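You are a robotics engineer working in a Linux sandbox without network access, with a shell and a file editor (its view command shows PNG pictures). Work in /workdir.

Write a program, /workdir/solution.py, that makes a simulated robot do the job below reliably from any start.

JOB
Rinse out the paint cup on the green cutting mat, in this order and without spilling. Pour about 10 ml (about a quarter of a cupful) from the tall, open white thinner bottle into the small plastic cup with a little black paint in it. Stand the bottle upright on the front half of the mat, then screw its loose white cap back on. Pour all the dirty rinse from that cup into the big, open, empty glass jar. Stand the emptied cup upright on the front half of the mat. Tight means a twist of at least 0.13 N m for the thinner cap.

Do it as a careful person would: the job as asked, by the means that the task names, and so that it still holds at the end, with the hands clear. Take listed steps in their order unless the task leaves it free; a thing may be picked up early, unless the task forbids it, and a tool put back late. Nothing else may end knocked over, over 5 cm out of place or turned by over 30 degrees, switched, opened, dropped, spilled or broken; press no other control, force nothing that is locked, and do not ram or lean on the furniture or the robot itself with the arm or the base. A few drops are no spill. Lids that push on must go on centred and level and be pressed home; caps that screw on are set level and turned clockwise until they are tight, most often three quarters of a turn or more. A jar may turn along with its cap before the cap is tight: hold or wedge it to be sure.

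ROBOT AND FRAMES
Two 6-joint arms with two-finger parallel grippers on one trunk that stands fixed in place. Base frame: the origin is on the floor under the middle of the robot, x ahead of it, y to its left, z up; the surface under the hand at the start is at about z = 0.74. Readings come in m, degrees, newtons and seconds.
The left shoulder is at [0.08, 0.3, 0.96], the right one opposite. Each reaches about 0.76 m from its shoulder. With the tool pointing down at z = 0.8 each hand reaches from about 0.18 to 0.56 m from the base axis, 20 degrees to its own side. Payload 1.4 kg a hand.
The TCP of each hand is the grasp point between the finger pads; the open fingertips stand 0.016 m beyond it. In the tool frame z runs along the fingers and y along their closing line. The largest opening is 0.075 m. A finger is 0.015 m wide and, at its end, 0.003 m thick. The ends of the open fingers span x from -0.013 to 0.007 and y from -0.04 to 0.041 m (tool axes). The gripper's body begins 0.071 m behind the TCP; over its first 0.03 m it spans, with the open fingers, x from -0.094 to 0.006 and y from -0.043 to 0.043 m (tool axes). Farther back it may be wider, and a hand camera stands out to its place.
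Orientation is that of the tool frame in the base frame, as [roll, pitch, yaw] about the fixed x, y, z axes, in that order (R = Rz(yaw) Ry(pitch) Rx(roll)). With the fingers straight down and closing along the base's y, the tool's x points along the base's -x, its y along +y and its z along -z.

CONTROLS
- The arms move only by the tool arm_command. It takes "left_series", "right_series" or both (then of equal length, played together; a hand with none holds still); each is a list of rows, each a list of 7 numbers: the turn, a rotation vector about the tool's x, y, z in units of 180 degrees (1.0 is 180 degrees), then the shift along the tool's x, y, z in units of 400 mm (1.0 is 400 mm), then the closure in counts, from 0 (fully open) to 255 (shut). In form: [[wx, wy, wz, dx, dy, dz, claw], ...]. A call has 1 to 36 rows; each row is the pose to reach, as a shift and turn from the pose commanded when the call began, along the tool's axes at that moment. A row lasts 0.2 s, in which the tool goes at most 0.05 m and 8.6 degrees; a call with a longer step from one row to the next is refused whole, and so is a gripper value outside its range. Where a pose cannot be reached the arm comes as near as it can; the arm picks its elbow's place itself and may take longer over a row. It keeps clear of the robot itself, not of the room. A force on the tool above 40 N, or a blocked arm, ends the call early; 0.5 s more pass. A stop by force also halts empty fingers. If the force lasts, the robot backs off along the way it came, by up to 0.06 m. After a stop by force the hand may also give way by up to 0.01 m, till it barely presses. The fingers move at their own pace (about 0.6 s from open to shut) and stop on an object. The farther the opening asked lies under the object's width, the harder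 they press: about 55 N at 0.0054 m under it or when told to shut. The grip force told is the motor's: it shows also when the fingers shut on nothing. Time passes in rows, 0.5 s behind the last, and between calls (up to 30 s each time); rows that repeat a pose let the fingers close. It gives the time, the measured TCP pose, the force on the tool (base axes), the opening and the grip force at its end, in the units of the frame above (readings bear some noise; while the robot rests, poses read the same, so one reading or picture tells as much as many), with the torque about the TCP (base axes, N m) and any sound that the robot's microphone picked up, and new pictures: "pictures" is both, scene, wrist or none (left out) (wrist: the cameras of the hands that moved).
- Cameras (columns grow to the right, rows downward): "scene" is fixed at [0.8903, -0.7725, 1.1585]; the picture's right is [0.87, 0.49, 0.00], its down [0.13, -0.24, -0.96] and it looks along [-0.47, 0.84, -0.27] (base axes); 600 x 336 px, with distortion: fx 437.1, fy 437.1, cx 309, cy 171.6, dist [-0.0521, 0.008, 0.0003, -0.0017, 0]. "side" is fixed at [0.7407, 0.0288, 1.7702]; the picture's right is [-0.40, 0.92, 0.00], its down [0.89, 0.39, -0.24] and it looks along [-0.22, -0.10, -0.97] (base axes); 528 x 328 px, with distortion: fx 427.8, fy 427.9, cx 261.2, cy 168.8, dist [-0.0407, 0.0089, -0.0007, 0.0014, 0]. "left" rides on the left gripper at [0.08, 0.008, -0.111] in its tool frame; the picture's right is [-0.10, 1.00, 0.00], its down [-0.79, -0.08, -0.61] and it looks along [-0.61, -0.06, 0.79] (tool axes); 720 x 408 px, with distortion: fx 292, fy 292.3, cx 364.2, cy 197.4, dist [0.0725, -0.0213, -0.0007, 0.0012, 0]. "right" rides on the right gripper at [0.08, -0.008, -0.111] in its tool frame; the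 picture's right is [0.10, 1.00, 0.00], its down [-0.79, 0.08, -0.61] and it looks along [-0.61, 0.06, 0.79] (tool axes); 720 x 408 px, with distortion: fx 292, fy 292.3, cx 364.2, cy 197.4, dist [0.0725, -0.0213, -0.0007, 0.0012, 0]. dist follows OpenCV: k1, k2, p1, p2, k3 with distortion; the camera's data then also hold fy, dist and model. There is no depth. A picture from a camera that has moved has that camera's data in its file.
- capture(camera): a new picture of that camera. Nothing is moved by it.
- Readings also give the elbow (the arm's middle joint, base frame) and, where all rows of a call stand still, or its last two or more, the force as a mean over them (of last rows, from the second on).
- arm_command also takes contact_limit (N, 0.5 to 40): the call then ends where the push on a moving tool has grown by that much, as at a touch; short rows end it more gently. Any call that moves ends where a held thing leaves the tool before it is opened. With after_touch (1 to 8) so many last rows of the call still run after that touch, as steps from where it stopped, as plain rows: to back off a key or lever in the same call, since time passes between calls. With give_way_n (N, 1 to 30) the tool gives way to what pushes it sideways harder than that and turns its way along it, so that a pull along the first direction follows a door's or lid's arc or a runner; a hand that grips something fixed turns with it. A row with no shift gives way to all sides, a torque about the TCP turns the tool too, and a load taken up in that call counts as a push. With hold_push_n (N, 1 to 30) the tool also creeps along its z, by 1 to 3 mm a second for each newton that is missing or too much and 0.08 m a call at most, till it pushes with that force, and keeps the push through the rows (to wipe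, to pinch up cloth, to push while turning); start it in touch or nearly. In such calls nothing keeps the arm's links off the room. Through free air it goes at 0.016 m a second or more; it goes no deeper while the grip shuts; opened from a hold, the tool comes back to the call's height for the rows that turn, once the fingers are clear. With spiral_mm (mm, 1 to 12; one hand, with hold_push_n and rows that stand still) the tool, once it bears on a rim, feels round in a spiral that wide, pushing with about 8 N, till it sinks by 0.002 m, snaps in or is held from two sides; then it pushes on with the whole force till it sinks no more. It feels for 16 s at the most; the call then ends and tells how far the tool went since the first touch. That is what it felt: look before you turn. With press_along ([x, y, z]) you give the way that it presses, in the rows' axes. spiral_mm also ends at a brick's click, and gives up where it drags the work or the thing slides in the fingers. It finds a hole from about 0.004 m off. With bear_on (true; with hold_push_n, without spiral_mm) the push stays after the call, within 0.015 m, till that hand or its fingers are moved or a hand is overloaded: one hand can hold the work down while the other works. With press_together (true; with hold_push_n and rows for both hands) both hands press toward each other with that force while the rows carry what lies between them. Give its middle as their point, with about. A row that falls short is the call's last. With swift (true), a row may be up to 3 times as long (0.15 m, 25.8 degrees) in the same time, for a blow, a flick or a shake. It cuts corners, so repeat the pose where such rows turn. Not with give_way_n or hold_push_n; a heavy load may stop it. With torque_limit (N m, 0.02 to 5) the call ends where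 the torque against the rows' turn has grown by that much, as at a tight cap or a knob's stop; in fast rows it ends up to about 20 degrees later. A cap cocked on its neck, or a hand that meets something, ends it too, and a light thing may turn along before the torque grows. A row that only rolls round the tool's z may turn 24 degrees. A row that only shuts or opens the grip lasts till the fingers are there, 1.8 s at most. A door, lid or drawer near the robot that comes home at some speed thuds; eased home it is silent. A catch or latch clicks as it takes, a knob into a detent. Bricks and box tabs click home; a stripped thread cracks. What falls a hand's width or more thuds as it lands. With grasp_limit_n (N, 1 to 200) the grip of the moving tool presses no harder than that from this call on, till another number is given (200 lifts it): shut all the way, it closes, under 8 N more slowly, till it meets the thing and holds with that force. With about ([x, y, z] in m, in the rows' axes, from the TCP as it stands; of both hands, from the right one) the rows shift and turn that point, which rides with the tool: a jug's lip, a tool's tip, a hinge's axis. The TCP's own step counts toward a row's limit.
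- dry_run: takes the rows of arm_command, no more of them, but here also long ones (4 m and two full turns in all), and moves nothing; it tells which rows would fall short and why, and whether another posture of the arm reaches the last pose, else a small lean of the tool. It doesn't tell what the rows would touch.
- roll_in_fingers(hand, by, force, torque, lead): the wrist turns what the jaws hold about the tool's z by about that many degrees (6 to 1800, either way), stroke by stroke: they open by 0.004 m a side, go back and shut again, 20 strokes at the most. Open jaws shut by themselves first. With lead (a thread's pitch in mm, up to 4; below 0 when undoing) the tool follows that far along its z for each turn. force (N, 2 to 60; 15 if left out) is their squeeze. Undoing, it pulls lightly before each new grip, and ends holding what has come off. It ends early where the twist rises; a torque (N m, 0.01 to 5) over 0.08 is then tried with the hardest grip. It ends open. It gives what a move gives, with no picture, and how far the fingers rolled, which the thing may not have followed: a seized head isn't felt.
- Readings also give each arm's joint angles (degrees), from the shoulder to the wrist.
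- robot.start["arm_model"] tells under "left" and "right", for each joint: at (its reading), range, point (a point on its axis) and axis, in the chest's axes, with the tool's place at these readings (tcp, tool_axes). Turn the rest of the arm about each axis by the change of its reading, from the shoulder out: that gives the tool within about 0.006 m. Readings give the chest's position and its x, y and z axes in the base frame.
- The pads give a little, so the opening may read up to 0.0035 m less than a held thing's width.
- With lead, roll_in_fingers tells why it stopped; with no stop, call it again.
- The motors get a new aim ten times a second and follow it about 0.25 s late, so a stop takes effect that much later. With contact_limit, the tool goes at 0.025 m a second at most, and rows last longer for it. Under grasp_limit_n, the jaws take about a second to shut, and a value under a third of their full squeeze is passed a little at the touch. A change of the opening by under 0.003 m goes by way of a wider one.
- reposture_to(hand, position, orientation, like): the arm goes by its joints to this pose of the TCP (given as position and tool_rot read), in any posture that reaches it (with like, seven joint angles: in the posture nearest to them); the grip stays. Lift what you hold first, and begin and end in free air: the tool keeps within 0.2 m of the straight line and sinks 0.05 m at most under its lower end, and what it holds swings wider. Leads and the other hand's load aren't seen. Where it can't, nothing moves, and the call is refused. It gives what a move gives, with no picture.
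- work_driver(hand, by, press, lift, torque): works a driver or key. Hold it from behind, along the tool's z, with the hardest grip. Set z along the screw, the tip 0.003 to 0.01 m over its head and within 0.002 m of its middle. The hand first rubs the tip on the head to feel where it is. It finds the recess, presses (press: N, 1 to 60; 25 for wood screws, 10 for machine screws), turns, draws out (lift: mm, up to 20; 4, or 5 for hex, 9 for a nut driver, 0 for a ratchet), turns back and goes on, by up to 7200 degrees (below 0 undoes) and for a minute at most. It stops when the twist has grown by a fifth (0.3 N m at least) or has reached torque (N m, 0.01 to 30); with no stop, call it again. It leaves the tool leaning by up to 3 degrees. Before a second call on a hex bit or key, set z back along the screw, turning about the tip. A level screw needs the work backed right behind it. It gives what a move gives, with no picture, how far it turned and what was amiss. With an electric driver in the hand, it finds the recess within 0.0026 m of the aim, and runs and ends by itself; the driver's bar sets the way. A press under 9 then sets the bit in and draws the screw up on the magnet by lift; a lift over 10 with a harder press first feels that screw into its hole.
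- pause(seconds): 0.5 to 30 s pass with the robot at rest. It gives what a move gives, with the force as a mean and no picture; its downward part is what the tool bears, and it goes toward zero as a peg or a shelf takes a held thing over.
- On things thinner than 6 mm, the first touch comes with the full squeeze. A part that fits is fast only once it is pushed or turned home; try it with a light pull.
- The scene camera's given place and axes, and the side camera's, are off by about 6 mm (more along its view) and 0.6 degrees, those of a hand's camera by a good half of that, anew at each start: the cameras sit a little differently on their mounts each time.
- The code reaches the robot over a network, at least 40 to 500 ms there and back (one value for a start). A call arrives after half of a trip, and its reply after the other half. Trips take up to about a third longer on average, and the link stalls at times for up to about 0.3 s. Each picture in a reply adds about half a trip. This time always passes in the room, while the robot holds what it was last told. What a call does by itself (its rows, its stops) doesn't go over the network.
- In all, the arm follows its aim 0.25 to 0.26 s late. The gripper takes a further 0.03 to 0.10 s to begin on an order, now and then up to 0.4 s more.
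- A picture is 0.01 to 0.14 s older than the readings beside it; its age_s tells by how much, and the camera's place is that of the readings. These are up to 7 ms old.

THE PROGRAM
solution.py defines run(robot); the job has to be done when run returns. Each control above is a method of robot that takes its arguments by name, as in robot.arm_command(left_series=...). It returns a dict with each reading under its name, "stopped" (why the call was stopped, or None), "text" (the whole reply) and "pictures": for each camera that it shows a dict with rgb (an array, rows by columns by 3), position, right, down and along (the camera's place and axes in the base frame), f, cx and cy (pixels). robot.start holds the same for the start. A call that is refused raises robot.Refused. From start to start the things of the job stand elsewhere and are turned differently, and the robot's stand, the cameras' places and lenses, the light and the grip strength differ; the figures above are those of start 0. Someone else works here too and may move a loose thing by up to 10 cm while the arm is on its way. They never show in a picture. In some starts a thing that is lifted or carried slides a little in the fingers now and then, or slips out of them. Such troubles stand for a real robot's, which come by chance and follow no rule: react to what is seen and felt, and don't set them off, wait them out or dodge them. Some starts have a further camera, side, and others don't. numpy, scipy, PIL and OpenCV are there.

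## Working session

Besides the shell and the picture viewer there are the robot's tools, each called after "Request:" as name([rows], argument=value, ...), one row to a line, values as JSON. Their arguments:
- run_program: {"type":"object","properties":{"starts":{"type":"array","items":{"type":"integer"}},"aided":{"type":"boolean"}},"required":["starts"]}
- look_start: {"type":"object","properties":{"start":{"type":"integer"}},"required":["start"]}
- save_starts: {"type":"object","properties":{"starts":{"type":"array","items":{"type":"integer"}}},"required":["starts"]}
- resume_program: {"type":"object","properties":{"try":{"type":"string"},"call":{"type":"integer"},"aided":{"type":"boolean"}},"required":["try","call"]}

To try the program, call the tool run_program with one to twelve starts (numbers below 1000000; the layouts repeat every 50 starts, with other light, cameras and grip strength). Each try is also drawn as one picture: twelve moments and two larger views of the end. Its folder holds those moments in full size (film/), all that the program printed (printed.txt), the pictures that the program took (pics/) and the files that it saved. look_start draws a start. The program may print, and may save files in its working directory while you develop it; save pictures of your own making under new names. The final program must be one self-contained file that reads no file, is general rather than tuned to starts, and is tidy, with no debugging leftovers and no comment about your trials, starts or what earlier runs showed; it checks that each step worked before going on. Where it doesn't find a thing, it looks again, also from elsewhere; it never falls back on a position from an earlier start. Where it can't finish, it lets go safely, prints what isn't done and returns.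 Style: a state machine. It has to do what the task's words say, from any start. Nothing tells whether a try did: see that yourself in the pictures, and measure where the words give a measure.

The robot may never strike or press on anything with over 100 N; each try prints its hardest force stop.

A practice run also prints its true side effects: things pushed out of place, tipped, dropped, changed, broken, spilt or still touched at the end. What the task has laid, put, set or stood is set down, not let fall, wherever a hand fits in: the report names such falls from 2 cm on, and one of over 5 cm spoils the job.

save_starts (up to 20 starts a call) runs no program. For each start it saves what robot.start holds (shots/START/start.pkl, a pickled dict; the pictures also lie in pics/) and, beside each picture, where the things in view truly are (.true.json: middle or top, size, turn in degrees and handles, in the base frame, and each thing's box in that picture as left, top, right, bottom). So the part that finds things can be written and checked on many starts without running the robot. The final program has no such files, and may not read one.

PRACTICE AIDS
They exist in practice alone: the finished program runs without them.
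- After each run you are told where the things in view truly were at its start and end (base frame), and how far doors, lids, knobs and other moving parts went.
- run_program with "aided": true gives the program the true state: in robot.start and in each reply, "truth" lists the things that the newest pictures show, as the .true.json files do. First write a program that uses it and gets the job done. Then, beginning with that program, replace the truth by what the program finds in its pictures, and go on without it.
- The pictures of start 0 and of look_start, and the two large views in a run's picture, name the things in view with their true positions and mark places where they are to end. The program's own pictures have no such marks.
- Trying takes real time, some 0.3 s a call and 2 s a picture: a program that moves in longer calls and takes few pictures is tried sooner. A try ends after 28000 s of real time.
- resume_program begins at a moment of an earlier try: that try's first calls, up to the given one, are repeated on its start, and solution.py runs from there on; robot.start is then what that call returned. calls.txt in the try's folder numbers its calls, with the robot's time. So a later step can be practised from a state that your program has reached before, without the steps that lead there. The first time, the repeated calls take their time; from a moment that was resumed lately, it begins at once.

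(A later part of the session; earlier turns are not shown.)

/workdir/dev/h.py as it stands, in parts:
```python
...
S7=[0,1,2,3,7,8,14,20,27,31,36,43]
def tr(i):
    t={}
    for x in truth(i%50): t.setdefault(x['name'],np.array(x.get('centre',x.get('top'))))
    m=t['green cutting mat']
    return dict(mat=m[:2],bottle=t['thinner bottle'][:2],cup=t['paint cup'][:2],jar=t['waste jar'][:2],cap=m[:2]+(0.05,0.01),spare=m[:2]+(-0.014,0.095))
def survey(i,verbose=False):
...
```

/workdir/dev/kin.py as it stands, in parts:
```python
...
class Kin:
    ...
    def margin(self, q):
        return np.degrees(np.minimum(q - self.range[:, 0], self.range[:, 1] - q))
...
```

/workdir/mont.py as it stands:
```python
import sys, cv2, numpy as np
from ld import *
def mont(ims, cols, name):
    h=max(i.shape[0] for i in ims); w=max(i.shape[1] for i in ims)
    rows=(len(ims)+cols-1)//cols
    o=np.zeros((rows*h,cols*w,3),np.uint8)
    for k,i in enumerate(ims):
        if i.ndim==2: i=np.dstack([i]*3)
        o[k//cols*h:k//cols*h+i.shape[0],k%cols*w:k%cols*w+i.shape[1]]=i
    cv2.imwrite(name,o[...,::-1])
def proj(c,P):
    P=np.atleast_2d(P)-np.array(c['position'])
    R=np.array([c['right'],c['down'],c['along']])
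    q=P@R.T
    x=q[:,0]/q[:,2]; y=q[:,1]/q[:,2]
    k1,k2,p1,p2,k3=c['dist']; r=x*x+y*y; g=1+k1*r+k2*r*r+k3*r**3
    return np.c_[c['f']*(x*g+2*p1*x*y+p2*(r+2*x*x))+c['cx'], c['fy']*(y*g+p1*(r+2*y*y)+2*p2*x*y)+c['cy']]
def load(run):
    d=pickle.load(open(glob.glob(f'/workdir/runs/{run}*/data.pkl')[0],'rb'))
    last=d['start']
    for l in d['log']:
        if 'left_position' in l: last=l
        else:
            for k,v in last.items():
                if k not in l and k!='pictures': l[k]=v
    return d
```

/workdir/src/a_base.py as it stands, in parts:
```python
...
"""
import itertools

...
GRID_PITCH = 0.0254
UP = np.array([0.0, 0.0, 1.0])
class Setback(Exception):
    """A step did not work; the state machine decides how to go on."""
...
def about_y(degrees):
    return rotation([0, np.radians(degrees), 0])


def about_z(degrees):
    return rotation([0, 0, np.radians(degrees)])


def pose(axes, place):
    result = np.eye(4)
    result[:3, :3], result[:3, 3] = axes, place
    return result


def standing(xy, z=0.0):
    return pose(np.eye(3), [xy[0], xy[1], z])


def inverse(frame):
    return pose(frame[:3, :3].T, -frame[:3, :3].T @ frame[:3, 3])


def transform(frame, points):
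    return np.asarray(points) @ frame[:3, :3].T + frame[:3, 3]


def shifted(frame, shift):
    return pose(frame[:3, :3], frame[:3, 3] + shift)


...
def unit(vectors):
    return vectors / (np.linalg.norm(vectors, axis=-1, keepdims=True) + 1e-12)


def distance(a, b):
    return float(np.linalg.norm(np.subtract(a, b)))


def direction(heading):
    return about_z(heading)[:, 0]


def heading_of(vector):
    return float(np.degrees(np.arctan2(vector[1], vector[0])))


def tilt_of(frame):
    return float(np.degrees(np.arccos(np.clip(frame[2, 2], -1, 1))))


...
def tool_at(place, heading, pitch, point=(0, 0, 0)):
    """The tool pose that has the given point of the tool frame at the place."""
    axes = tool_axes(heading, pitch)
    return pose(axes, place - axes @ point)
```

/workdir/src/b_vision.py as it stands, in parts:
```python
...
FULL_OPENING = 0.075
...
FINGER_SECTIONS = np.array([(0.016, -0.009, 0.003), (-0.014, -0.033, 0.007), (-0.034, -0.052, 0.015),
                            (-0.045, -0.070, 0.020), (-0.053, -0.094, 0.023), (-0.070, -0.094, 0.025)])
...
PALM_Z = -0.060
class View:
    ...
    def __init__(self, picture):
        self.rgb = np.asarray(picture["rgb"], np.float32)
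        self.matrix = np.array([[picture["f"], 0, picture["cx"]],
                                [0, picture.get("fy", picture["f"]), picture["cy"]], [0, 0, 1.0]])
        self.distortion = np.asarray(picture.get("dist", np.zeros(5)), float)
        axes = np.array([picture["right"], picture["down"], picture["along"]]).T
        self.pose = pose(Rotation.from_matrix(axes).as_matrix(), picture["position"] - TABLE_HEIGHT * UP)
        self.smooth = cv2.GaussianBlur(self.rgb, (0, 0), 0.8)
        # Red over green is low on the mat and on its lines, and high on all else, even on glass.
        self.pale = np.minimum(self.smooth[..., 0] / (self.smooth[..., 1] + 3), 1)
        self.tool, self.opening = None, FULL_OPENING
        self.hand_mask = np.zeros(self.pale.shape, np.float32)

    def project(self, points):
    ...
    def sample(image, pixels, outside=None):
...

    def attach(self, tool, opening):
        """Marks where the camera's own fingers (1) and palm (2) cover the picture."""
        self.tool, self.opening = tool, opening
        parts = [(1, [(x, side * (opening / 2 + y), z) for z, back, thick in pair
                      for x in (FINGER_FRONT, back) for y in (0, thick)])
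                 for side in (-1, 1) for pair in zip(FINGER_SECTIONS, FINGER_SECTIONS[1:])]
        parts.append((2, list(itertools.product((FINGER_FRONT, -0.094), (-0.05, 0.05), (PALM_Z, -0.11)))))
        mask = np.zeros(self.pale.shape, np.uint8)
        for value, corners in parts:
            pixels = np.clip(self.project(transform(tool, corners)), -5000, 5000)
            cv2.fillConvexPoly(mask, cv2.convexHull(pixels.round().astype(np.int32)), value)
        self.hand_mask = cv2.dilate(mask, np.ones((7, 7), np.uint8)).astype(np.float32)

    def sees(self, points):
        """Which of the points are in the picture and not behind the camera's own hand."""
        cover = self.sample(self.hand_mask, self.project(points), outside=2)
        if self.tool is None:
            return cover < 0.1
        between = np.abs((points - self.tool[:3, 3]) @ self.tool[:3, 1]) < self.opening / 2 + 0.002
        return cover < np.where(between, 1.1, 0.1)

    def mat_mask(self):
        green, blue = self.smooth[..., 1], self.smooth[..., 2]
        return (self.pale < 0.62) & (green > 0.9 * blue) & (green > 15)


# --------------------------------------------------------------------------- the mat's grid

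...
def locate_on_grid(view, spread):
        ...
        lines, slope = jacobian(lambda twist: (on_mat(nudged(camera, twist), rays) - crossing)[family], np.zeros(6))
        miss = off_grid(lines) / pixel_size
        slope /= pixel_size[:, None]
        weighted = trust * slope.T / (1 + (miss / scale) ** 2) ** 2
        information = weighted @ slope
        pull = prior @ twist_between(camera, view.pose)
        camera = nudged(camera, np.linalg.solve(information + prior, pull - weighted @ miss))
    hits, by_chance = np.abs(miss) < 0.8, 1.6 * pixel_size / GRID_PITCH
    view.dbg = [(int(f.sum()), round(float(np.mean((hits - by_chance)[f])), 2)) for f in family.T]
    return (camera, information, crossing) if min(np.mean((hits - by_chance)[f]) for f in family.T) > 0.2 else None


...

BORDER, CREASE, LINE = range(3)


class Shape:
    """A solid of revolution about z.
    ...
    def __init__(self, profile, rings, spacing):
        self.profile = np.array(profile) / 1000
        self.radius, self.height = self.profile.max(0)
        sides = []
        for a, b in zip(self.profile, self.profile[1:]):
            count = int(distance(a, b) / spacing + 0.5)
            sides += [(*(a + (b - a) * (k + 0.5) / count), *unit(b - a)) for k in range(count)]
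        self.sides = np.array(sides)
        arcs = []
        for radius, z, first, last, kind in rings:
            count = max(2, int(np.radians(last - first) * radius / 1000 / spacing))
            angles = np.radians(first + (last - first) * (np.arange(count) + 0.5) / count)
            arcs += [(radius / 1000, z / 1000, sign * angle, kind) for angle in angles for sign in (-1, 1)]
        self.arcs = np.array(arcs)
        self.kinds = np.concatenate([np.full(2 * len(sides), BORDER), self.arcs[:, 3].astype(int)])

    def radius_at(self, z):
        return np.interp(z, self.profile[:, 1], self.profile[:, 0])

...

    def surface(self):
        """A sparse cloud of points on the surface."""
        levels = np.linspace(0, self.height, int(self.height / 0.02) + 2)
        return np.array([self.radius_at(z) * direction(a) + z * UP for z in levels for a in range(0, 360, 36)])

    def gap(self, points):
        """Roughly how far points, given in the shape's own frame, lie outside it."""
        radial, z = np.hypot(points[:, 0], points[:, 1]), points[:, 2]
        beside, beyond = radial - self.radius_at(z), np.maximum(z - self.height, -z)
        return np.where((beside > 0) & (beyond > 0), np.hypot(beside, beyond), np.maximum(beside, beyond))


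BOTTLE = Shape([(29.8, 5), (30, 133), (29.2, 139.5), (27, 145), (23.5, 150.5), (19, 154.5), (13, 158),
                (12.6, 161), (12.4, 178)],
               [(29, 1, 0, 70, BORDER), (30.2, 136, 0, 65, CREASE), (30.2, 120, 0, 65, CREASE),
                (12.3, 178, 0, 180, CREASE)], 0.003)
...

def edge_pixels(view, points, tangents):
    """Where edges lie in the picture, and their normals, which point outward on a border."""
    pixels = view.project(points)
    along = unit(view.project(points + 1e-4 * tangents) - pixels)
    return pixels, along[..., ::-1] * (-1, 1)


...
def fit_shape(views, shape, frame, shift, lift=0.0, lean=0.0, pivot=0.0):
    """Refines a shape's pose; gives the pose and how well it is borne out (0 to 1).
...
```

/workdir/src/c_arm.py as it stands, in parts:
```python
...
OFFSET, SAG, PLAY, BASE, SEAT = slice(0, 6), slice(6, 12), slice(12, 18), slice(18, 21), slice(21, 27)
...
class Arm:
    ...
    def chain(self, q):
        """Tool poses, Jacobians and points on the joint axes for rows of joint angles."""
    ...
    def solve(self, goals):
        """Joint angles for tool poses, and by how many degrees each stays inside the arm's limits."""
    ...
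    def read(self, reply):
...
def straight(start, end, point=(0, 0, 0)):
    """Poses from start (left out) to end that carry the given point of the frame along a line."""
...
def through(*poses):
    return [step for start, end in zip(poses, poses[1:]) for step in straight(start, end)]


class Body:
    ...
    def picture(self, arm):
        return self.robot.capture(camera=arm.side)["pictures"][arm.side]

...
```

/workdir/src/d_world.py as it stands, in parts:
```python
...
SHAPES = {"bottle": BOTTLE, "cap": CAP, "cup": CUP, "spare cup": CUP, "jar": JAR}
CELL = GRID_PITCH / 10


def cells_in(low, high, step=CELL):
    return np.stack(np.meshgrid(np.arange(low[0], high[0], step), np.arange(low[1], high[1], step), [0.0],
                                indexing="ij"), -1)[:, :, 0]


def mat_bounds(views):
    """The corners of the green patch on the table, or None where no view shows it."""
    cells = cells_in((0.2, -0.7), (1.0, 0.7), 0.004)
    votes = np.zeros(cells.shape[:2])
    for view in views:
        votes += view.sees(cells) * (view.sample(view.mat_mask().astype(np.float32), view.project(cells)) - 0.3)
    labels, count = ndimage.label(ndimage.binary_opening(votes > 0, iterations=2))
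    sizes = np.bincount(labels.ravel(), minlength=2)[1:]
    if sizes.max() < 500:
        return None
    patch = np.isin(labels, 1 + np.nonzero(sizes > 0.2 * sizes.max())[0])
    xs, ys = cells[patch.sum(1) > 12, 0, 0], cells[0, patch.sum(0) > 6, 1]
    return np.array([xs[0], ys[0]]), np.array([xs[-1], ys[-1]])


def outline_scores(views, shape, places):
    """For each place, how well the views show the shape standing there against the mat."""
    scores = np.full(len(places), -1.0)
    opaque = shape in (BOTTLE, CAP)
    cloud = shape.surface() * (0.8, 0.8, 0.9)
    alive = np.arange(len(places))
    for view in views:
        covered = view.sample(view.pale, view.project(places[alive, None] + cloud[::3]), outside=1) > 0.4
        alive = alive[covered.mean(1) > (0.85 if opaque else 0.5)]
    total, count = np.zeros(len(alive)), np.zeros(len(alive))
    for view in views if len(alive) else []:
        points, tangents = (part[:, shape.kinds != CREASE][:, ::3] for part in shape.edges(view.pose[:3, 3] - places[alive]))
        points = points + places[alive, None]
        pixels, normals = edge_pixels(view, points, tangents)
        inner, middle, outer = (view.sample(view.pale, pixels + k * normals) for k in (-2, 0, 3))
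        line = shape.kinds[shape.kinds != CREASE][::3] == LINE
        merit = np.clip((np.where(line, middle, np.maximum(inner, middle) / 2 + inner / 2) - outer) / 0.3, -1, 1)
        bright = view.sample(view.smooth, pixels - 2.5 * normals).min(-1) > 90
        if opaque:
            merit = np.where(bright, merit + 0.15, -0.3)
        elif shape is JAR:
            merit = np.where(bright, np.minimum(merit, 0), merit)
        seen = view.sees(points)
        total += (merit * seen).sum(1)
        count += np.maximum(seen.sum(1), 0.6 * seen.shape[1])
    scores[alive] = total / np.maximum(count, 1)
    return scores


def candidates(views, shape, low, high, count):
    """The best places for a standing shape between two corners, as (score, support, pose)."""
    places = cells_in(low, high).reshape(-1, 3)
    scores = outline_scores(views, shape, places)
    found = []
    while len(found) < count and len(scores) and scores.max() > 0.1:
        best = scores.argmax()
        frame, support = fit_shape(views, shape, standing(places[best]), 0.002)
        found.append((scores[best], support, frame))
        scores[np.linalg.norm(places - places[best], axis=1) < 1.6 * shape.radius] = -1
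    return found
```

```bash
cd /workdir && python - <<'EOF'
s=open('src/b_vision.py').read()
old=s[s.index("BOTTLE = Shape("):s.index("def edge_pixels")]
new='''BOTTLE = Shape([(30.3, 5), (30.3, 137), (29, 143), (26.2, 149), (21.5, 154), (14.3, 159), (12.9, 164), (12.5, 178)],
               [(29.3, 2, 0, 70, BORDER), (30, 137, 0, 65, CREASE), (30, 120.5, 0, 65, CREASE),
                (12.3, 178.3, 0, 180, CREASE)], 0.003)
CAP = Shape([(15.2, 0), (15.2, 16)], [(15.1, 0, 0, 80, BORDER), (15, 16, 0, 80, CREASE), (15, 16.2, 95, 180, BORDER)],
            0.0015)
CUP = Shape([(15.9, 0), (22.2, 38)], [(15.6, 0, 0, 70, BORDER), (22.5, 37.9, 0, 180, LINE)], 0.002)
JAR = Shape([(34.2, 4), (34.2, 70), (32.3, 76), (29.5, 83), (28.3, 92)],
            [(33.8, 2.7, 0, 70, BORDER), (27.5, 92, 0, 180, LINE)], 0.004)


'''
s=s.replace(old,new)
s=s.replace("    view.dbg = [(int(f.sum()), round(float(np.mean((hits - by_chance)[f])), 2)) for f in family.T]\n","")
s=s.replace("radial, z = np.hypot(points[:, 0], points[:, 1]), points[:, 2]","radial, z = np.hypot(points[..., 0], points[..., 1]), points[..., 2]")
open('src/b_vision.py','w').write(s)
EOF
cd dev; cat > h8.py <<'EOF'
from h import *
def heights(views,low,high,things):
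    cells=cells_in(low,high)
    masks=[v.mat_mask().astype(np.float32) for v in views]
    def clear(p): return np.any([v.sees(p)&(v.sample(m,v.project(p))>0.5) for v,m in zip(views,masks)],0)
    covered=~clear(cells)
    for sh,f in things: covered&=np.linalg.norm(cells-f[:3,3],axis=-1)>sh.radius+0.15*sh.height+0.003
    H=np.zeros(covered.shape)
    for z in np.arange(0.005,0.25,0.005):
        H[covered]=z
        covered[covered]=~clear(cells[covered]+z*UP)
    return H
ims=[]
for i in S7:
    d,b,views=survey(i); T=tr(i); lo,hi=mat_bounds(views)
    th=[(s,standing(T[n]+b.off)) for n,s in (('bottle',BOTTLE),('cap',CAP),('cup',CUP),('spare',CUP),('jar',JAR))]
    H=heights(views,lo,hi,th)
    im=cv2.applyColorMap((np.sqrt(H/0.25)*255).astype(np.uint8),cv2.COLORMAP_JET)[...,::-1]; im[H==0]=0
    ims.append(cv2.resize(im[::-1,::-1],None,fx=1.5,fy=1.5,interpolation=0))
    out=[]
    for n in ('cup','spare'):
        c=np.r_[T[n]+b.off,0]; ring=np.array([direction(a) for a in range(0,360,20)])
        out.append([round(float(np.median(v.sample(v.smooth,v.project(c+0.008*ring+0.004*UP))[:,1])/np.median(v.sample(v.smooth,v.project(c+0.04*ring))[:,1])),2) for v in views if v.sees(c)])
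    print(i,out)
mont(ims,4,'/workdir/v/a.png')
EOF
rm -f ../v/a.png; python h8.py
```

```text
0 [[0.98, 0.76, 1.08], [1.58, 1.5, 1.59, 1.24]]
1 [[1.05, 0.67, 1.22], [1.65, 1.59, 1.57, 1.63]]
2 [[0.94, 0.66, 1.14], [1.55, 1.52, 1.49, 1.45]]
3 [[0.97, 0.76, 1.16], [1.61, 1.43, 1.56, 1.45]]
7 [[0.94, 0.63, 1.01], [1.44, 1.52, 1.38, 1.51]]
8 [[0.93, 0.75, 1.15], [1.54, 1.54, 1.44, 1.49]]
14 [[0.88, 0.82, 1.27], [1.23, 1.53, 1.55, 1.63]]
20 [[1.22, 0.8, 0.3], [1.65, 1.61, 1.62, 1.64]]
27 [[0.9, 0.77, 1.27], [1.61, 1.61, 1.54, 1.5]]
31 [[1.06, 0.69, 0.9], [1.6, 1.44, 1.62, 1.55]]
36 [[0.99, 0.86, 1.08], [1.58, 1.6, 1.55, 1.6]]
43 [[0.95, 0.82, 1.24], [1.63, 1.59, 1.61, 1.56]]
```

View /workdir/v/a.png

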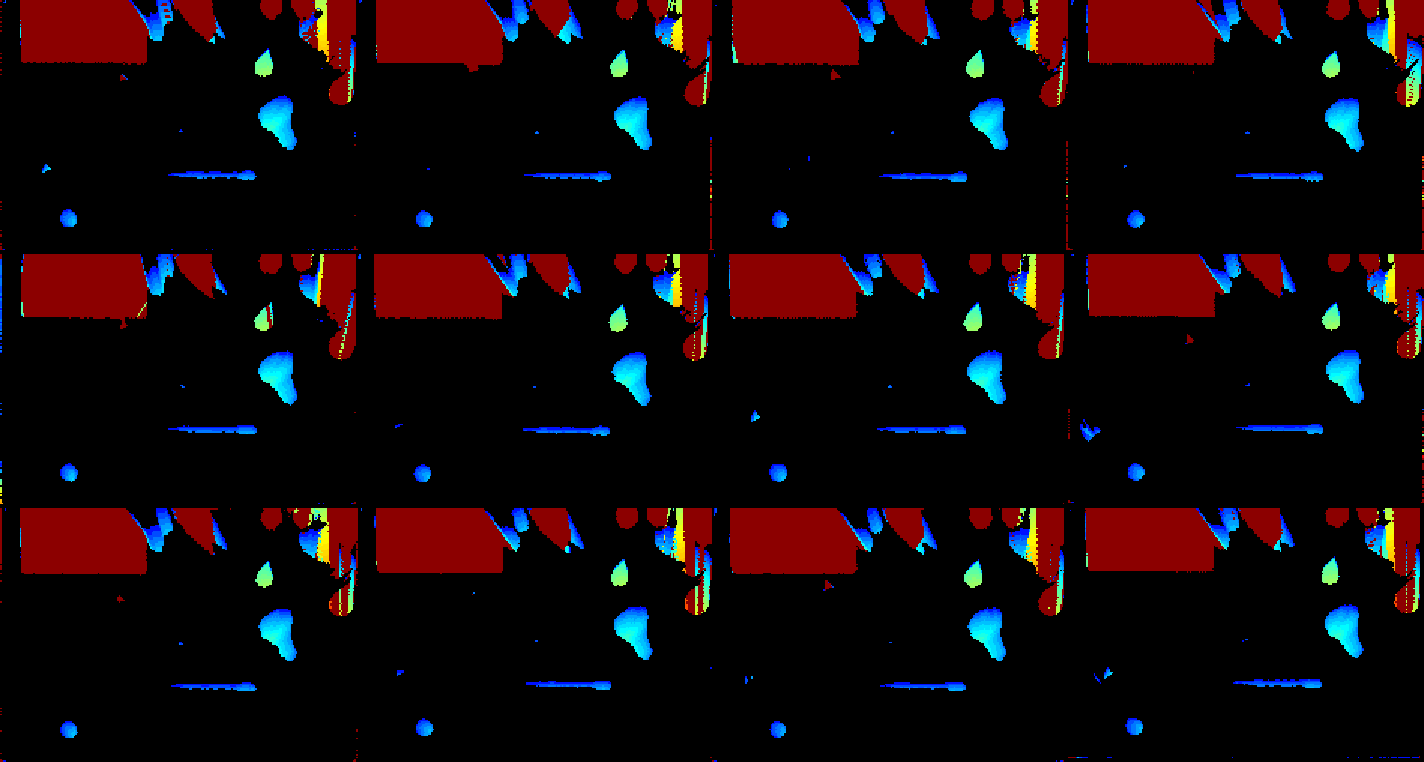

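```bash
cd /workdir && python - <<'EOF'
s=open('src/b_vision.py').read()
old=s[s.index("    def attach(self"):s.index("    def sees(self")]
new='''    def silhouette(self, clouds):
        """The part of the picture that the hulls of these clouds of points cover, with a margin."""
        mask = np.zeros(self.pale.shape, np.uint8)
        for cloud in clouds:
            pixels = np.clip(self.project(cloud), -5000, 5000)
            cv2.fillConvexPoly(mask, cv2.convexHull(pixels.round().astype(np.int32)), 1)
        return cv2.dilate(mask, np.ones((7, 7), np.uint8)).astype(np.float32)

    def attach(self, tool, opening):
        """Marks where the camera's own fingers (1) and palm (2) cover the picture."""
        self.tool, self.opening = tool, opening
        fingers = [[(x, side * (opening / 2 + y), z) for z, back, thick in pair
                    for x in (FINGER_FRONT, back) for y in (0, thick)]
                   for side in (-1, 1) for pair in zip(FINGER_SECTIONS, FINGER_SECTIONS[1:])]
        palm = [list(itertools.product((FINGER_FRONT, -0.094), (-0.05, 0.05), (PALM_Z, -0.11)))]
        self.hand_mask = np.maximum(self.silhouette(transform(tool, fingers)),
                                    2 * self.silhouette(transform(tool, palm)))

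    def at(self, image, points):
        return self.sample(image, self.project(points))

'''
s=s.replace(old,new)
s=s[:s.index("    def mat_mask(self)")].rstrip()+"\n\n\n"+s[s.index("# --------------------------------------------------------------------------- the mat's grid"):]
s=s.replace('''        self.pale = np.minimum(self.smooth[..., 0] / (self.smooth[..., 1] + 3), 1)
''','''        red, green, blue = cv2.split(self.smooth)
        self.pale = np.minimum(red / (green + 3), 1)
        self.mat = ((self.pale < 0.62) & (green > 0.9 * blue) & (green > 15)).astype(np.float32)
''')
s=s.replace("view.mat_mask()","view.mat")
open('src/b_vision.py','w').write(s)

s=open('src/d_world.py').read()
s=s.replace("(view.sample(view.mat_mask().astype(np.float32), view.project(cells)) - 0.3)","(view.at(view.mat, cells) - 0.3)")
s=s[:s.index("def candidates(")]+'''def find_standing(views, shape, low, high):
    """The poses at which the shape is seen standing between two corners, the surest first."""
    least_score, least_support = EVIDENCE[shape]
    places = cells_in(low, high).reshape(-1, 3)
    scores = outline_scores(views, shape, places)
    found = []
    for _ in range(6):
        best = scores.argmax()
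        if scores[best] < least_score:
            break
        frame, support = fit_shape(views, shape, standing(places[best]), 0.002)
        if support > least_support:
            found.append((scores[best] + support, frame))
        scores[np.linalg.norm(places - places[best], axis=1) < 1.6 * shape.radius] = -1
    return [frame for _, frame in sorted(found, key=lambda item: -item[0])]


def bottom_brightness(views, frame):
    """How bright a cup's bottom is, at its darkest, against the mat around it."""
    middle = frame[:3, 3]
    return min((np.median(view.at(view.smooth, middle + 0.008 * RING + 0.004 * UP)[:, 1])
                / np.median(view.at(view.smooth, middle + 0.04 * RING)[:, 1])
                for view in views if view.sees(middle)), default=np.inf)


class Bench:
    """What is known of the mat and of the things on it."""

    VOXEL = 2 * CELL

    def __init__(self, low, high):
        self.low, self.high = low, high
        self.things = {}
        self.corner, self.field = np.zeros(3), np.ones((2, 2, 2))

    def take_stock(self, views, names):
        """Finds the named things anew and maps all else that stands on the mat."""
        self.things = {}
        for shape in (BOTTLE, CAP, CUP, JAR):
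            wanted = [name for name in names if SHAPES[name] is shape]
            frames = [frame for frame in (find_standing(views, shape, self.low, self.high) if wanted else [])
                      if all(distance(frame[:2, 3], other[:2, 3]) > shape.radius + SHAPES[name].radius - 0.01
                             for name, other in self.things.items())]
            if shape is CUP and "cup" in wanted:
                frames = sorted(frames[:2], key=lambda frame: bottom_brightness(views, frame))
                if frames and bottom_brightness(views, frames[0]) > 1.15:
                    wanted.remove("cup")
            self.things.update(zip(wanted, frames))
        self.map_clutter(views)

    def map_clutter(self, views):
        """Space is free where some view shows the bare mat through it, and above that."""
        def clear(points):
            return np.any([view.sees(points) & (view.at(view.mat, points) > 0.5) for view in views], 0)

        cells = cells_in(self.low - 0.16, self.high + 0.2, self.VOXEL)
        known = [transform(frame, SHAPES[name].surface) for name, frame in self.things.items()]
        explained = np.array([view.at(view.silhouette(known), cells) > 0.5 for view in views])
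        seen = np.array([view.sees(cells) for view in views])
        inside = np.all((cells[..., :2] > self.low + 0.008) & (cells[..., :2] < self.high - 0.008), -1)
        covered = inside & ~clear(cells) & ((seen & ~explained).any(0) | ~explained.any(0))
        labels, _ = ndimage.label(covered, np.ones((3, 3)))
        covered &= np.bincount(labels.ravel())[labels] > 4
        heights = np.full(covered.shape, -1.0)
        for z in np.arange(0.005, 0.245, 0.005):
            heights[covered] = z
            covered[covered] = ~clear(cells[covered] + z * UP)
        # Off the mat nothing proves space free, so it counts as taken, but for the aisle at the left.
        x, y = cells[..., 0], cells[..., 1]
        heights[(x > self.low[0]) & ((x > self.high[0]) | (y < self.low[1]) | (y > self.high[1] + 0.15))] = 0.18
        solid = np.arange(0, 0.32, self.VOXEL) <= heights[..., None]
        self.corner, self.field = cells[0, 0], (ndimage.distance_transform_edt(~solid) - 0.5) * self.VOXEL

    def clutter_gap(self, points):
        voxels = np.moveaxis((points - self.corner) / self.VOXEL, -1, 0)
        return ndimage.map_coordinates(self.field, voxels, order=1, mode="nearest")

    def table_gap(self, points):
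        beside = np.maximum(self.low[0] - points[..., 0], points[..., 1] - self.high[1]) - 0.015
        return np.where(beside > 0, np.hypot(beside, np.maximum(points[..., 2], 0)), points[..., 2])

    def on_front_half(self, places):
        """Which places lie well inside the front half of the mat."""
        x, y = places[..., 0] - self.low[0], places[..., 1] - (self.low[1] + self.high[1]) / 2
        return (x > 0.032) & (x < 0.2) & (np.abs(y) < (self.high[1] - self.low[1]) / 2 - 0.08)


'''
s=s.replace('''CELL = GRID_PITCH / 10
''','''# The least outline score and the least support of a fit at which a shape counts as found.
EVIDENCE = {BOTTLE: (0.3, 0.42), CAP: (0.65, 0.58), CUP: (0.35, 0.55), JAR: (0.3, 0.48)}
CELL = GRID_PITCH / 10
''')
s=s.replace("shape.surface() * (0.8, 0.8, 0.9)","shape.surface[::7] * (0.8, 0.8, 0.9)").replace("cloud[::3]","cloud")
open('src/d_world.py','w').write(s)

s=open('src/b_vision.py').read()
s=s[:s.index("    def surface(self)")]+s[s.index("    def gap(self"):]
s=s.replace('''        self.kinds = np.concatenate([np.full(2 * len(sides), BORDER), self.arcs[:, 3].astype(int)])
''','''        self.kinds = np.concatenate([np.full(2 * len(sides), BORDER), self.arcs[:, 3].astype(int)])
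        levels = np.linspace(0, self.height, int(self.height / 0.013) + 2)
        self.surface = np.vstack([self.radius_at(z) * RING + z * UP for z in levels])
''')
s=s.replace("BORDER, CREASE, LINE = range(3)\n","BORDER, CREASE, LINE = range(3)\nRING = np.array([direction(heading) for heading in range(0, 360, 30)])\n")
open('src/b_vision.py','w').write(s)
EOF
cat > src/e_plan.py <<'EOF'
# --------------------------------------------------------------------------- room for the arms

AMPLE_ROOM, LEAST_ROOM = 0.025, 0.006
# Balls (x, y, z, radius) that cover the palm, the motors, and the camera with its boom.
HAND_BALLS = np.array([(x, y, -0.077, 0.016) for x in np.linspace(-0.08, -0.008, 4) for y in (-0.036, -0.012, 0.012, 0.036)]
                      + [(-0.044, 0, z, 0.036) for z in (-0.115, -0.145, -0.175)] + [(-0.1, 0, -0.17, 0.036)]
                      + [(x, y, -0.135 + 0.25 * x, 0.014) for x in (0, 0.025, 0.05) for y in (-0.014, 0.014)]
                      + [(0.086, y, -0.118, 0.021) for y in (-0.01, 0.01)])


def finger_balls(opening):
    balls = []
    for z in (0.015, 0.006, -0.004, -0.014, -0.024, -0.034, -0.045, -0.062):
        back, thick = (np.interp(-z, -FINGER_SECTIONS[:, 0], FINGER_SECTIONS[:, k]) for k in (1, 2))
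        balls += [(x, side * (opening + thick) / 2, z, thick / 2) for side in (-1, 1)
                  for x in np.linspace(FINGER_FRONT - thick / 3, back + thick / 2, int(2.5 - back / 0.025))]
    return np.array(balls)


def arm_balls(arm, q, opening, load=()):
    """Centres, for each row of q, and radii of the balls that cover fingers, load, hand and forearm."""
    tools, _, joints = arm.chain(q)
    local = np.vstack([finger_balls(opening), np.pad(np.reshape(load, (-1, 3)), ((0, 0), (0, 1))), HAND_BALLS])
    hand = local[:, :3] @ tools[:, :3, :3].transpose(0, 2, 1) + tools[:, None, :3, 3]
    forearm = np.linspace(joints[:, 3], joints[:, 2], 8, axis=1)
    return np.concatenate([hand, forearm], 1) + arm.terms[BASE], np.append(local[:, 3], [0.045] * 8)


class Space:
    """The room that one arm has among the things, the clutter and the other arm.

    held names what it carries, and grip is that thing's pose in the tool frame.
    """

    def __init__(self, bench, arm, things, other_balls=None, held=None, grip=None):
        self.bench, self.arm, self.things, self.other_balls = bench, arm, things, other_balls
        self.held, self.grip = held, grip

    def holding(self, name, grip):
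        things = {key: frame for key, frame in self.things.items() if key != name}
        return Space(self.bench, self.arm, things, self.other_balls, name, grip)

    def balls(self, q, opening=None):
        shape = SHAPES.get(self.held)
        load = transform(self.grip, shape.surface) if shape else ()
        return arm_balls(self.arm, q, opening or (2 * shape.radius if shape else FULL_OPENING), load)

    def gaps(self, points, spared=None, count=None):
        """How far points lie from all but the table; the first count of them may touch the spared thing."""
        gaps = self.bench.clutter_gap(points)
        for name, frame in self.things.items():
            gap = SHAPES[name].gap(transform(inverse(frame), points))
            if name == spared:
                gap[..., :count] = 1
                gap += 0.012
            gaps = np.minimum(gaps, gap)
        if self.other_balls:
            centres, radii = self.other_balls
            apart, nearest = cKDTree(centres[0]).query(points, 4, distance_upper_bound=0.12)
            gaps = np.minimum(gaps, (apart - np.append(radii, 0)[nearest]).min(-1))
        return gaps

    def clearance(self, q, touching=None, opening=None):
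        """The least gap for each row of q. The fingers and the load may touch the table and the named thing."""
        centres, radii = self.balls(q, opening)
        delicate = len(radii) - len(HAND_BALLS) - 8
        table = self.bench.table_gap(centres)
        table[:, :delicate] += AMPLE_ROOM if touching else 0
        return (np.minimum(table, self.gaps(centres, touching, delicate)) - radii).min(1)

    def room(self, courses, touching=None, opening=None):
        """For each course of tool poses, the least clearance; a joint near its limit counts as little."""
        courses = np.array(courses)
        room = np.full(len(courses), AMPLE_ROOM)
        for step in reversed(range(courses.shape[1])):
            alive = np.nonzero(room > LEAST_ROOM)[0]
            if len(alive):
                q, margins = self.arm.solve(courses[alive, step])
                room[alive] = np.minimum(room[alive], 0.002 * margins)
                alive, q = alive[margins > 0], q[margins > 0]
            if len(alive):
                room[alive] = np.minimum(room[alive], self.clearance(q, touching, opening))
        return room

    def route(self, goal):
        """Joint angles along a free way to the tool pose: direct if it can be, else up and over."""
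        start, arm = self.arm.tool, self.arm
        ends, margins = arm.solve(goal)
        if margins[0] < 0:
            raise Setback(f"the {arm.side} arm cannot reach its goal")
        needed = min(0.018, *0.8 * self.clearance(np.vstack([arm.q, ends])) - 0.001)
        for back, height in sorted(itertools.product((0, 0.07, 0.14), np.arange(0, 0.4, 0.03)), key=sum):
            vias = [shifted(end, max(0, height - end[2, 3]) * UP + back * unit((arm.points[0] - end[:3, 3]) * (1, 1, 0)))
                    for end in (start, goal)]
            if self.held:
                route, margins = arm.solve(through(start, *vias, goal))
            else:
                (rise, first), (descent, last) = arm.solve(straight(start, vias[0])), arm.solve(straight(vias[1], goal))
                route, margins = np.vstack([rise, np.linspace(rise[-1], descent[0], 30), descent]), np.append(first, last)
            if margins[1:].min() >= 0 and self.clearance(route).min() > needed:
                return route
        raise Setback(f"there is no free way for the {arm.side} arm")


# --------------------------------------------------------------------------- plans

# A way to grasp: the tool's point that goes on the thing's axis, at which heights and pitches,
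# the way in (along the heading and up), and the squeeze in newtons.
Grasp = namedtuple("Grasp", "point heights pitches approach force")
GRASPS = {"bottle": Grasp((0, 0, -0.002), (0.105, 0.115, 0.095), (18, 23, 12), (-0.075, 0.015), 40),
          "cap": Grasp((0.002, 0, 0.0105), (0.0105,), (52, 46, 60), (-0.03, 0.05), 20),
          "cup": Grasp((-0.005, 0, 0.003), (0.033,), (50, 42, 60, 75), (-0.04, 0.045), 12)}
STEADYING = Grasp((0, 0, 0.004), (0.055, 0.065, 0.075), (14, 19, 9), (-0.06, 0.012), 40)
Choice = namedtuple("Choice", "merit value")
Pour = namedtuple("Pour", "heading spin")
POUR_TILTS = np.array([0, 20, 40, 55, 70, 80, 90, 100, 108])


def best_of(choices, wanted):
    choices = [choice for choice in choices if choice]
    if not choices:
        raise Setback(f"there is no room {wanted}")
    return max(choices, key=lambda choice: choice.merit).value


def choose(values, room, penalties=0):
    """The value with the most room less its penalty, or None where none has enough."""
    merits = np.where(room > LEAST_ROOM, room - penalties, -np.inf)
    return Choice(merits.max(), values[merits.argmax()]) if np.isfinite(merits).any() else None


def bearing(arm, place):
    return heading_of(place[:2] - arm.points[0, :2])


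def plan_grasp(space, name, grasp, pitches=None):
    """The tool poses before and at the grasp."""
    place = space.things[name][:3, 3]
    courses, penalties = [], []
    for swing, (rank, height), pitch in itertools.product(range(-72, 73, 8), enumerate(grasp.heights),
                                                          pitches or grasp.pitches):
        heading = bearing(space.arm, place) + swing
        tool = tool_at(place + height * UP, heading, pitch, grasp.point)
        away = grasp.approach[0] * direction(heading) + grasp.approach[1] * UP
        courses.append([shifted(tool, away), shifted(tool, away / 2), tool])
        penalties.append(1e-4 * abs(swing) + 0.001 * (rank + grasp.pitches.index(pitch)))
    return choose([course[::2] for course in courses], space.room(courses, name), np.array(penalties))


def pouring(name, target, place, pour, tilt):
    """The pose of a vessel that is tilted over the target, its lip as low as leaves a safe gap."""
    shape, vessel = SHAPES[name], SHAPES[target]
    axes = about_z(pour.heading) @ about_y(tilt)
    lip = place + (vessel.height + 0.014) * UP - 0.25 * vessel.profile[-1, 0] * direction(pour.heading)
    frame = pose(axes, lip - axes @ (shape.profile[-1, 0], 0, shape.height))
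    points = transform(frame, shape.surface) - place
    aside = np.hypot(points[:, 0], points[:, 1]) - vessel.radius
    floor = np.interp(aside, (0.002, 0.01, 0.05), (vessel.height + 0.012, vessel.height, 0.014))
    return pose(axes @ about_z(pour.spin), frame[:3, 3] + max(0, (floor - points[:, 2]).max()) * UP)


def plan_pour(space, target):
    """Which way to tilt the held vessel, and over which part of its rim."""
    place, release = space.things[target][:3, 3], inverse(space.grip)
    shape, ahead = SHAPES[space.held], heading_of(release[:3, 2] - release[:3, 0])
    # A cup's fingers flank its rim, so it must pour between them.
    sides = range(-48, 49, 16) if shape is CUP else (-120, -105, -90, -75, -60, -45, 45, 60, 75, 90, 105, 120)
    pours, courses, penalties = [], [], []
    for heading in range(0, 360, 10):
        frames = np.array([pouring(space.held, target, place, Pour(heading, 0), tilt) for tilt in POUR_TILTS])
        for side in sides:
            pours.append(Pour(heading, side - ahead))
            courses.append(frames @ pose(about_z(side - ahead), 0) @ release)
            across = abs(direction(heading) @ direction(bearing(space.arm, place)))
            penalties.append(0.003 * across + (3e-6 * side ** 2 if shape is CUP else 5e-5 * abs(abs(side) - 75)))
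    return choose(pours, space.room(courses, target), np.array(penalties))


def plan_take_and_pour(space, name, target):
    """A grasp of the vessel with which it can then be poured into the target."""
    choices = []
    for pitch in GRASPS[name].pitches:
        grasp = plan_grasp(space, name, GRASPS[name], [pitch])
        pour = grasp and plan_pour(space.holding(name, inverse(grasp.value[1]) @ space.things[name]), target)
        if pour:
            choices.append(Choice(min(grasp.merit, pour.merit), grasp.value))
            if choices[-1].merit > 0.7 * AMPLE_ROOM:
                break
    return max(choices, key=lambda choice: choice.merit, default=None)


def plan_set_down(space, site):
    """The pose in which the held thing is best stood on the site."""
    release = inverse(space.grip)
    ahead = bearing(space.arm, site) - heading_of(release[:3, 2] - release[:3, 0])
    swings = np.arange(-72, 73, 12)
    frames = [pose(about_z(ahead + swing), site) for swing in swings]
    courses = [[shifted(frame @ release, 0.03 * UP), frame @ release] for frame in frames]
    exits = [[backed_off(course[1], GRASPS[space.held])] for course in courses]
    empty = Space(space.bench, space.arm, space.things, space.other_balls)
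    return choose(frames, np.minimum(space.room(courses, space.held, FULL_OPENING), empty.room(exits, space.held)),
                  1e-4 * np.abs(swings))


def backed_off(tool, grasp):
    return shifted(tool, grasp.approach[0] * direction(heading_of(tool[:3, 2] - tool[:3, 0])) + grasp.approach[1] * UP)


def free_sites(space, radius):
    """Places on the front half of the mat for a thing of this radius, and the bare mat around each."""
    bench = space.bench
    sites = cells_in(bench.low + (0.04, 0), bench.high, 0.015).reshape(-1, 3)
    sites = sites[bench.on_front_half(sites)]
    spare = np.minimum(space.gaps(sites), space.gaps(sites + 0.036 * UP)) - radius
    return sites[spare > 0.008], spare[spare > 0.008]


CAP_SEAT = BOTTLE.height - CAP.height + 0.002
STROKE = 60


def plan_strokes(space):
    """The heading at which strokes that turn the cap begin, and the tool's pitch in them."""
    place, grasp = space.things["bottle"][:3, 3], GRASPS["cap"]
    plans = list(itertools.product(bearing(space.arm, place) + STROKE / 2 + np.arange(-48, 49, 8), grasp.pitches))
    courses = [[tool_at(place + (CAP_SEAT + grasp.heights[0] + lift) * UP, heading - turn, pitch, grasp.point)
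                for turn, lift in ((0, 0.04), (STROKE, 0.04), (STROKE / 2, 0), (0, 0), (STROKE, 0))]
               for heading, pitch in plans]
    swings = np.array([abs(heading - STROKE / 2 - bearing(space.arm, place)) for heading, _ in plans])
    return choose(plans, space.room(courses, "bottle", 0.05), 1e-4 * swings)


def look_pose(arm, target, reach, elevation, heading, dip=15):
    """The tool pose whose camera sees the target dip degrees under the middle of its picture."""
    camera = target - reach * (about_z(heading) @ about_y(elevation))[:, 0]
    return tool_at(camera, heading, elevation + 37.7 - dip, arm.mount[:3, 3])


EOF
cd dev; cat > p1.py <<'EOF'
from h import *
import copy
d,b,views=survey(8); T8=tr(8); lo,hi=mat_bounds(views)
t=time.time(); B=Bench(lo,hi); B.take_stock(views,list(SHAPES)); 
def layout(i):
    T=tr(i); sh=T['mat']-T8['mat']-b.off; c=copy.copy(B); c.low=lo+sh; c.high=hi+sh; c.corner=B.corner+np.r_[sh,0]
    c.things={n:standing(T[n.split()[0]]) for n in SHAPES}; return c,T
for a in b.arms: a.terms[:]=0
def m(c): return '  - ' if c is None else f'{c.merit*1000:4.0f}'
if __name__=='__main__':
  print(time.time()-t,{k:v[:2,3].round(3) for k,v in B.things.items()})
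  for i in range(0,50):
    c,T=layout(i); t=time.time(); L,R=(Space(c,a,c.things) for a in b.arms)
    g=plan_take_and_pour(L,'bottle','cup'); 
    p=g and plan_pour(L.holding('bottle',inverse(g.value[1])@c.things['bottle']),'cup').value
    print(i,T['mat'],'bottle',m(g),g and (round(heading_of(g.value[1][:3,2])),round(tilt_of(g.value[1])-90),p.heading,round(p.spin+heading_of(g.value[1][:3,2]))),'cap',m(plan_grasp(R,'cap',GRASPS['cap'])),end=' ')
    th=dict(c.things); del th['bottle'],th['cap']
    print('cup',[m(plan_take_and_pour(Space(c,a,th),'cup','jar')) for a in b.arms],round(time.time()-t,1))
EOF
python p1.py
```

```text
Traceback (most recent call last):
  File "/workdir/dev/p1.py", line 1, in <module>
    from h import *
  File "/workdir/dev/h.py", line 4, in <module>
    for f in sorted(glob.glob('/workdir/src/[a-y]_*.py')): exec(compile(open(f).read(),f,'exec'))
                                                           ~~~~^^^^^^^^^^^^^^^^^^^^^^^^^^^^^^^^^^
  File "/workdir/src/e_plan.py", line 109, in <module>
    Grasp = namedtuple("Grasp", "point heights pitches approach force")
            ^^^^^^^^^^
NameError: name 'namedtuple' is not defined
```

```bash
cd /workdir; sed -i 's/^import itertools$/import itertools\nfrom collections import namedtuple/' src/a_base.py; cd dev; python p1.py
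```

```text
3.7616209983825684 {'bottle': array([ 0.587, -0.002]), 'cap': array([ 0.54 , -0.091]), 'cup': array([0.468, 0.126]), 'spare cup': array([ 0.477, -0.005]), 'jar': array([ 0.407, -0.123])}
0 [ 0.59 -0.1 ] bottle   18 (-26, 18, 250, 45) cap   13 cup ['  18', '  24'] 0.5
1 [ 0.54 -0.1 ] bottle   20 (-59, 18, 280, 45) cap   19 cup ['  - ', '  17'] 0.8
2 [ 0.54 -0.1 ] bottle   21 (-68, 18, 270, 45) cap   11 cup ['  18', '  12'] 0.7
3 [ 0.54 -0.05] bottle   17 (-72, 12, 250, 45) cap   20 cup ['  22', '  24'] 0.7
4 [ 0.54 -0.1 ] bottle   20 (-77, 18, 250, 45) cap    6 cup ['  - ', '  18'] 0.7
5 [ 0.54 -0.15] bottle   21 (-72, 18, 240, 45) cap    6 cup ['  - ', '  24'] 0.6
6 [ 0.54 -0.1 ] bottle   21 (-68, 18, 270, 45) cap   11 cup ['  18', '  12'] 0.8
7 [ 0.59 -0.15] bottle   17 (-29, 18, 240, 45) cap   13 cup ['  - ', '  24'] 0.7
8 [ 0.49 -0.1 ] bottle   21 (-30, 18, 240, 45) cap   14 cup ['  22', '  24'] 0.5
9 [ 0.54 -0.1 ] bottle   20 (-76, 18, 250, 45) cap   11 cup ['  18', '  24'] 0.5
10 [ 0.49 -0.1 ] bottle   21 (-61, 18, 270, 45) cap   16 cup ['  - ', '  13'] 0.9
11 [ 0.59 -0.1 ] bottle   21 (-65, 18, 270, 45) cap   12 cup ['  18', '   9'] 0.6
12 [ 0.54 -0.15] bottle   22 (-64, 18, 260, 45) cap    7 cup ['  - ', '  19'] 0.6
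13 [ 0.49 -0.1 ] bottle   18 (-80, 18, 300, 45) cap    5 cup ['  - ', '  17'] 0.8
14 [ 0.49 -0.1 ] bottle   20 (-30, 18, 240, 45) cap   20 cup ['  24', '  22'] 0.4
15 [ 0.54 -0.05] bottle   19 (-80, 18, 280, 45) cap    7 cup ['  18', '  22'] 0.4
16 [ 0.54 -0.1 ] bottle   21 (-68, 18, 270, 45) cap   12 cup ['  - ', '  11'] 0.8
17 [ 0.49 -0.1 ] bottle   20 (-80, 18, 240, 45) cap   10 cup ['  22', '  24'] 0.5
18 [ 0.54 -0.1 ] bottle   20 (-78, 18, 270, 45) cap   11 cup ['  18', '  12'] 0.8
19 [ 0.54 -0.15] bottle   21 (-65, 18, 270, 45) cap   10 cup ['  - ', '  13'] 0.8
20 [ 0.49 -0.15] bottle   23 (-35, 18, 270, 60) cap   14 cup ['  - ', '  21'] 0.7
21 [ 0.49 -0.1 ] bottle   22 (-39, 18, 270, 45) cap   10 cup ['  22', '  24'] 0.6
22 [ 0.54 -0.1 ] bottle   20 (-77, 18, 250, 60) cap    8 cup ['  14', '  21'] 0.7
23 [ 0.59 -0.1 ] bottle   20 (-26, 23, 260, 45) cap   14 cup ['  18', '   9'] 0.8
24 [ 0.49 -0.05] bottle   22 (-35, 18, 270, 45) cap    8 cup ['  22', '  24'] 0.5
25 [ 0.54 -0.1 ] bottle   20 (-35, 18, 300, 45) cap   16 cup ['  - ', '  18'] 0.7
26 [ 0.54 -0.05] bottle   22 (-24, 23, 280, 45) cap   11 cup ['  18', '  22'] 0.6
27 [ 0.59 -0.05] bottle   18 (-23, 18, 280, 45) cap    5 cup ['  18', '  - '] 0.5
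28 [ 0.49 -0.1 ] bottle   21 (-69, 18, 280, 45) cap   20 cup ['  12', '  17'] 0.9
29 [ 0.59 -0.05] bottle   19 (-32, 23, 290, 45) cap   21 cup ['  - ', '  17'] 0.7
30 [ 0.54 -0.1 ] bottle   18 (-68, 18, 260, 45) cap   11 cup ['  18', '  19'] 0.6
31 [ 0.54 -0.1 ] bottle   21 (-28, 18, 250, 45) cap   22 cup ['  22', '  23'] 0.4
32 [ 0.54 -0.1 ] bottle   21 (-69, 18, 270, 45) cap   11 cup ['  18', '  12'] 0.7
33 [ 0.54 -0.1 ] bottle   22 (-36, 18, 250, 60) cap    8 cup ['  18', '  24'] 0.4
34 [ 0.54 -0.1 ] bottle   21 (-27, 18, 250, 60) cap   13 cup ['  18', '  24'] 0.4
35 [ 0.59 -0.1 ] bottle   18 (-58, 18, 260, 45) cap   14 cup ['  18', '   9'] 0.6
36 [ 0.59 -0.15] bottle   21 (-29, 18, 250, 45) cap   12 cup ['  - ', '  21'] 0.6
37 [ 0.54 -0.1 ] bottle   17 (-28, 18, 290, 45) cap   17 cup ['  - ', '  21'] 0.8
38 [ 0.54 -0.05] bottle   18 (-65, 18, 270, 45) cap   19 cup ['  - ', '  17'] 0.6
39 [ 0.54 -0.15] bottle   21 (-31, 18, 240, 60) cap   17 cup ['  18', '  24'] 0.4
40 [ 0.54 -0.05] bottle   20 (-72, 18, 250, 45) cap    9 cup ['  18', '  24'] 0.4
41 [ 0.54 -0.15] bottle   18 (-72, 12, 240, 45) cap   12 cup ['  18', '  24'] 0.6
42 [ 0.54 -0.1 ] bottle   21 (-67, 18, 270, 45) cap    9 cup ['  18', '  12'] 0.6
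43 [ 0.49 -0.05] bottle   23 (-26, 18, 250, 45) cap   12 cup ['  22', '  24'] 0.4
44 [ 0.49 -0.1 ] bottle   23 (-29, 18, 270, 60) cap   16 cup ['  22', '  24'] 0.4
45 [ 0.49 -0.1 ] bottle   20 (-79, 18, 270, 45) cap    7 cup ['  - ', '  14'] 0.7
46 [ 0.49 -0.15] bottle   21 (-74, 18, 240, 60) cap   16 cup ['  18', '  24'] 0.5
47 [ 0.54 -0.1 ] bottle   21 (-67, 18, 270, 45) cap   20 cup ['  - ', '  12'] 0.7
48 [ 0.54 -0.15] bottle   21 (-32, 18, 240, 45) cap    6 cup ['  - ', '  20'] 0.5
49 [ 0.49 -0.1 ] bottle   21 (-71, 18, 280, 45) cap    9 cup ['  18', '  21'] 0.5
```

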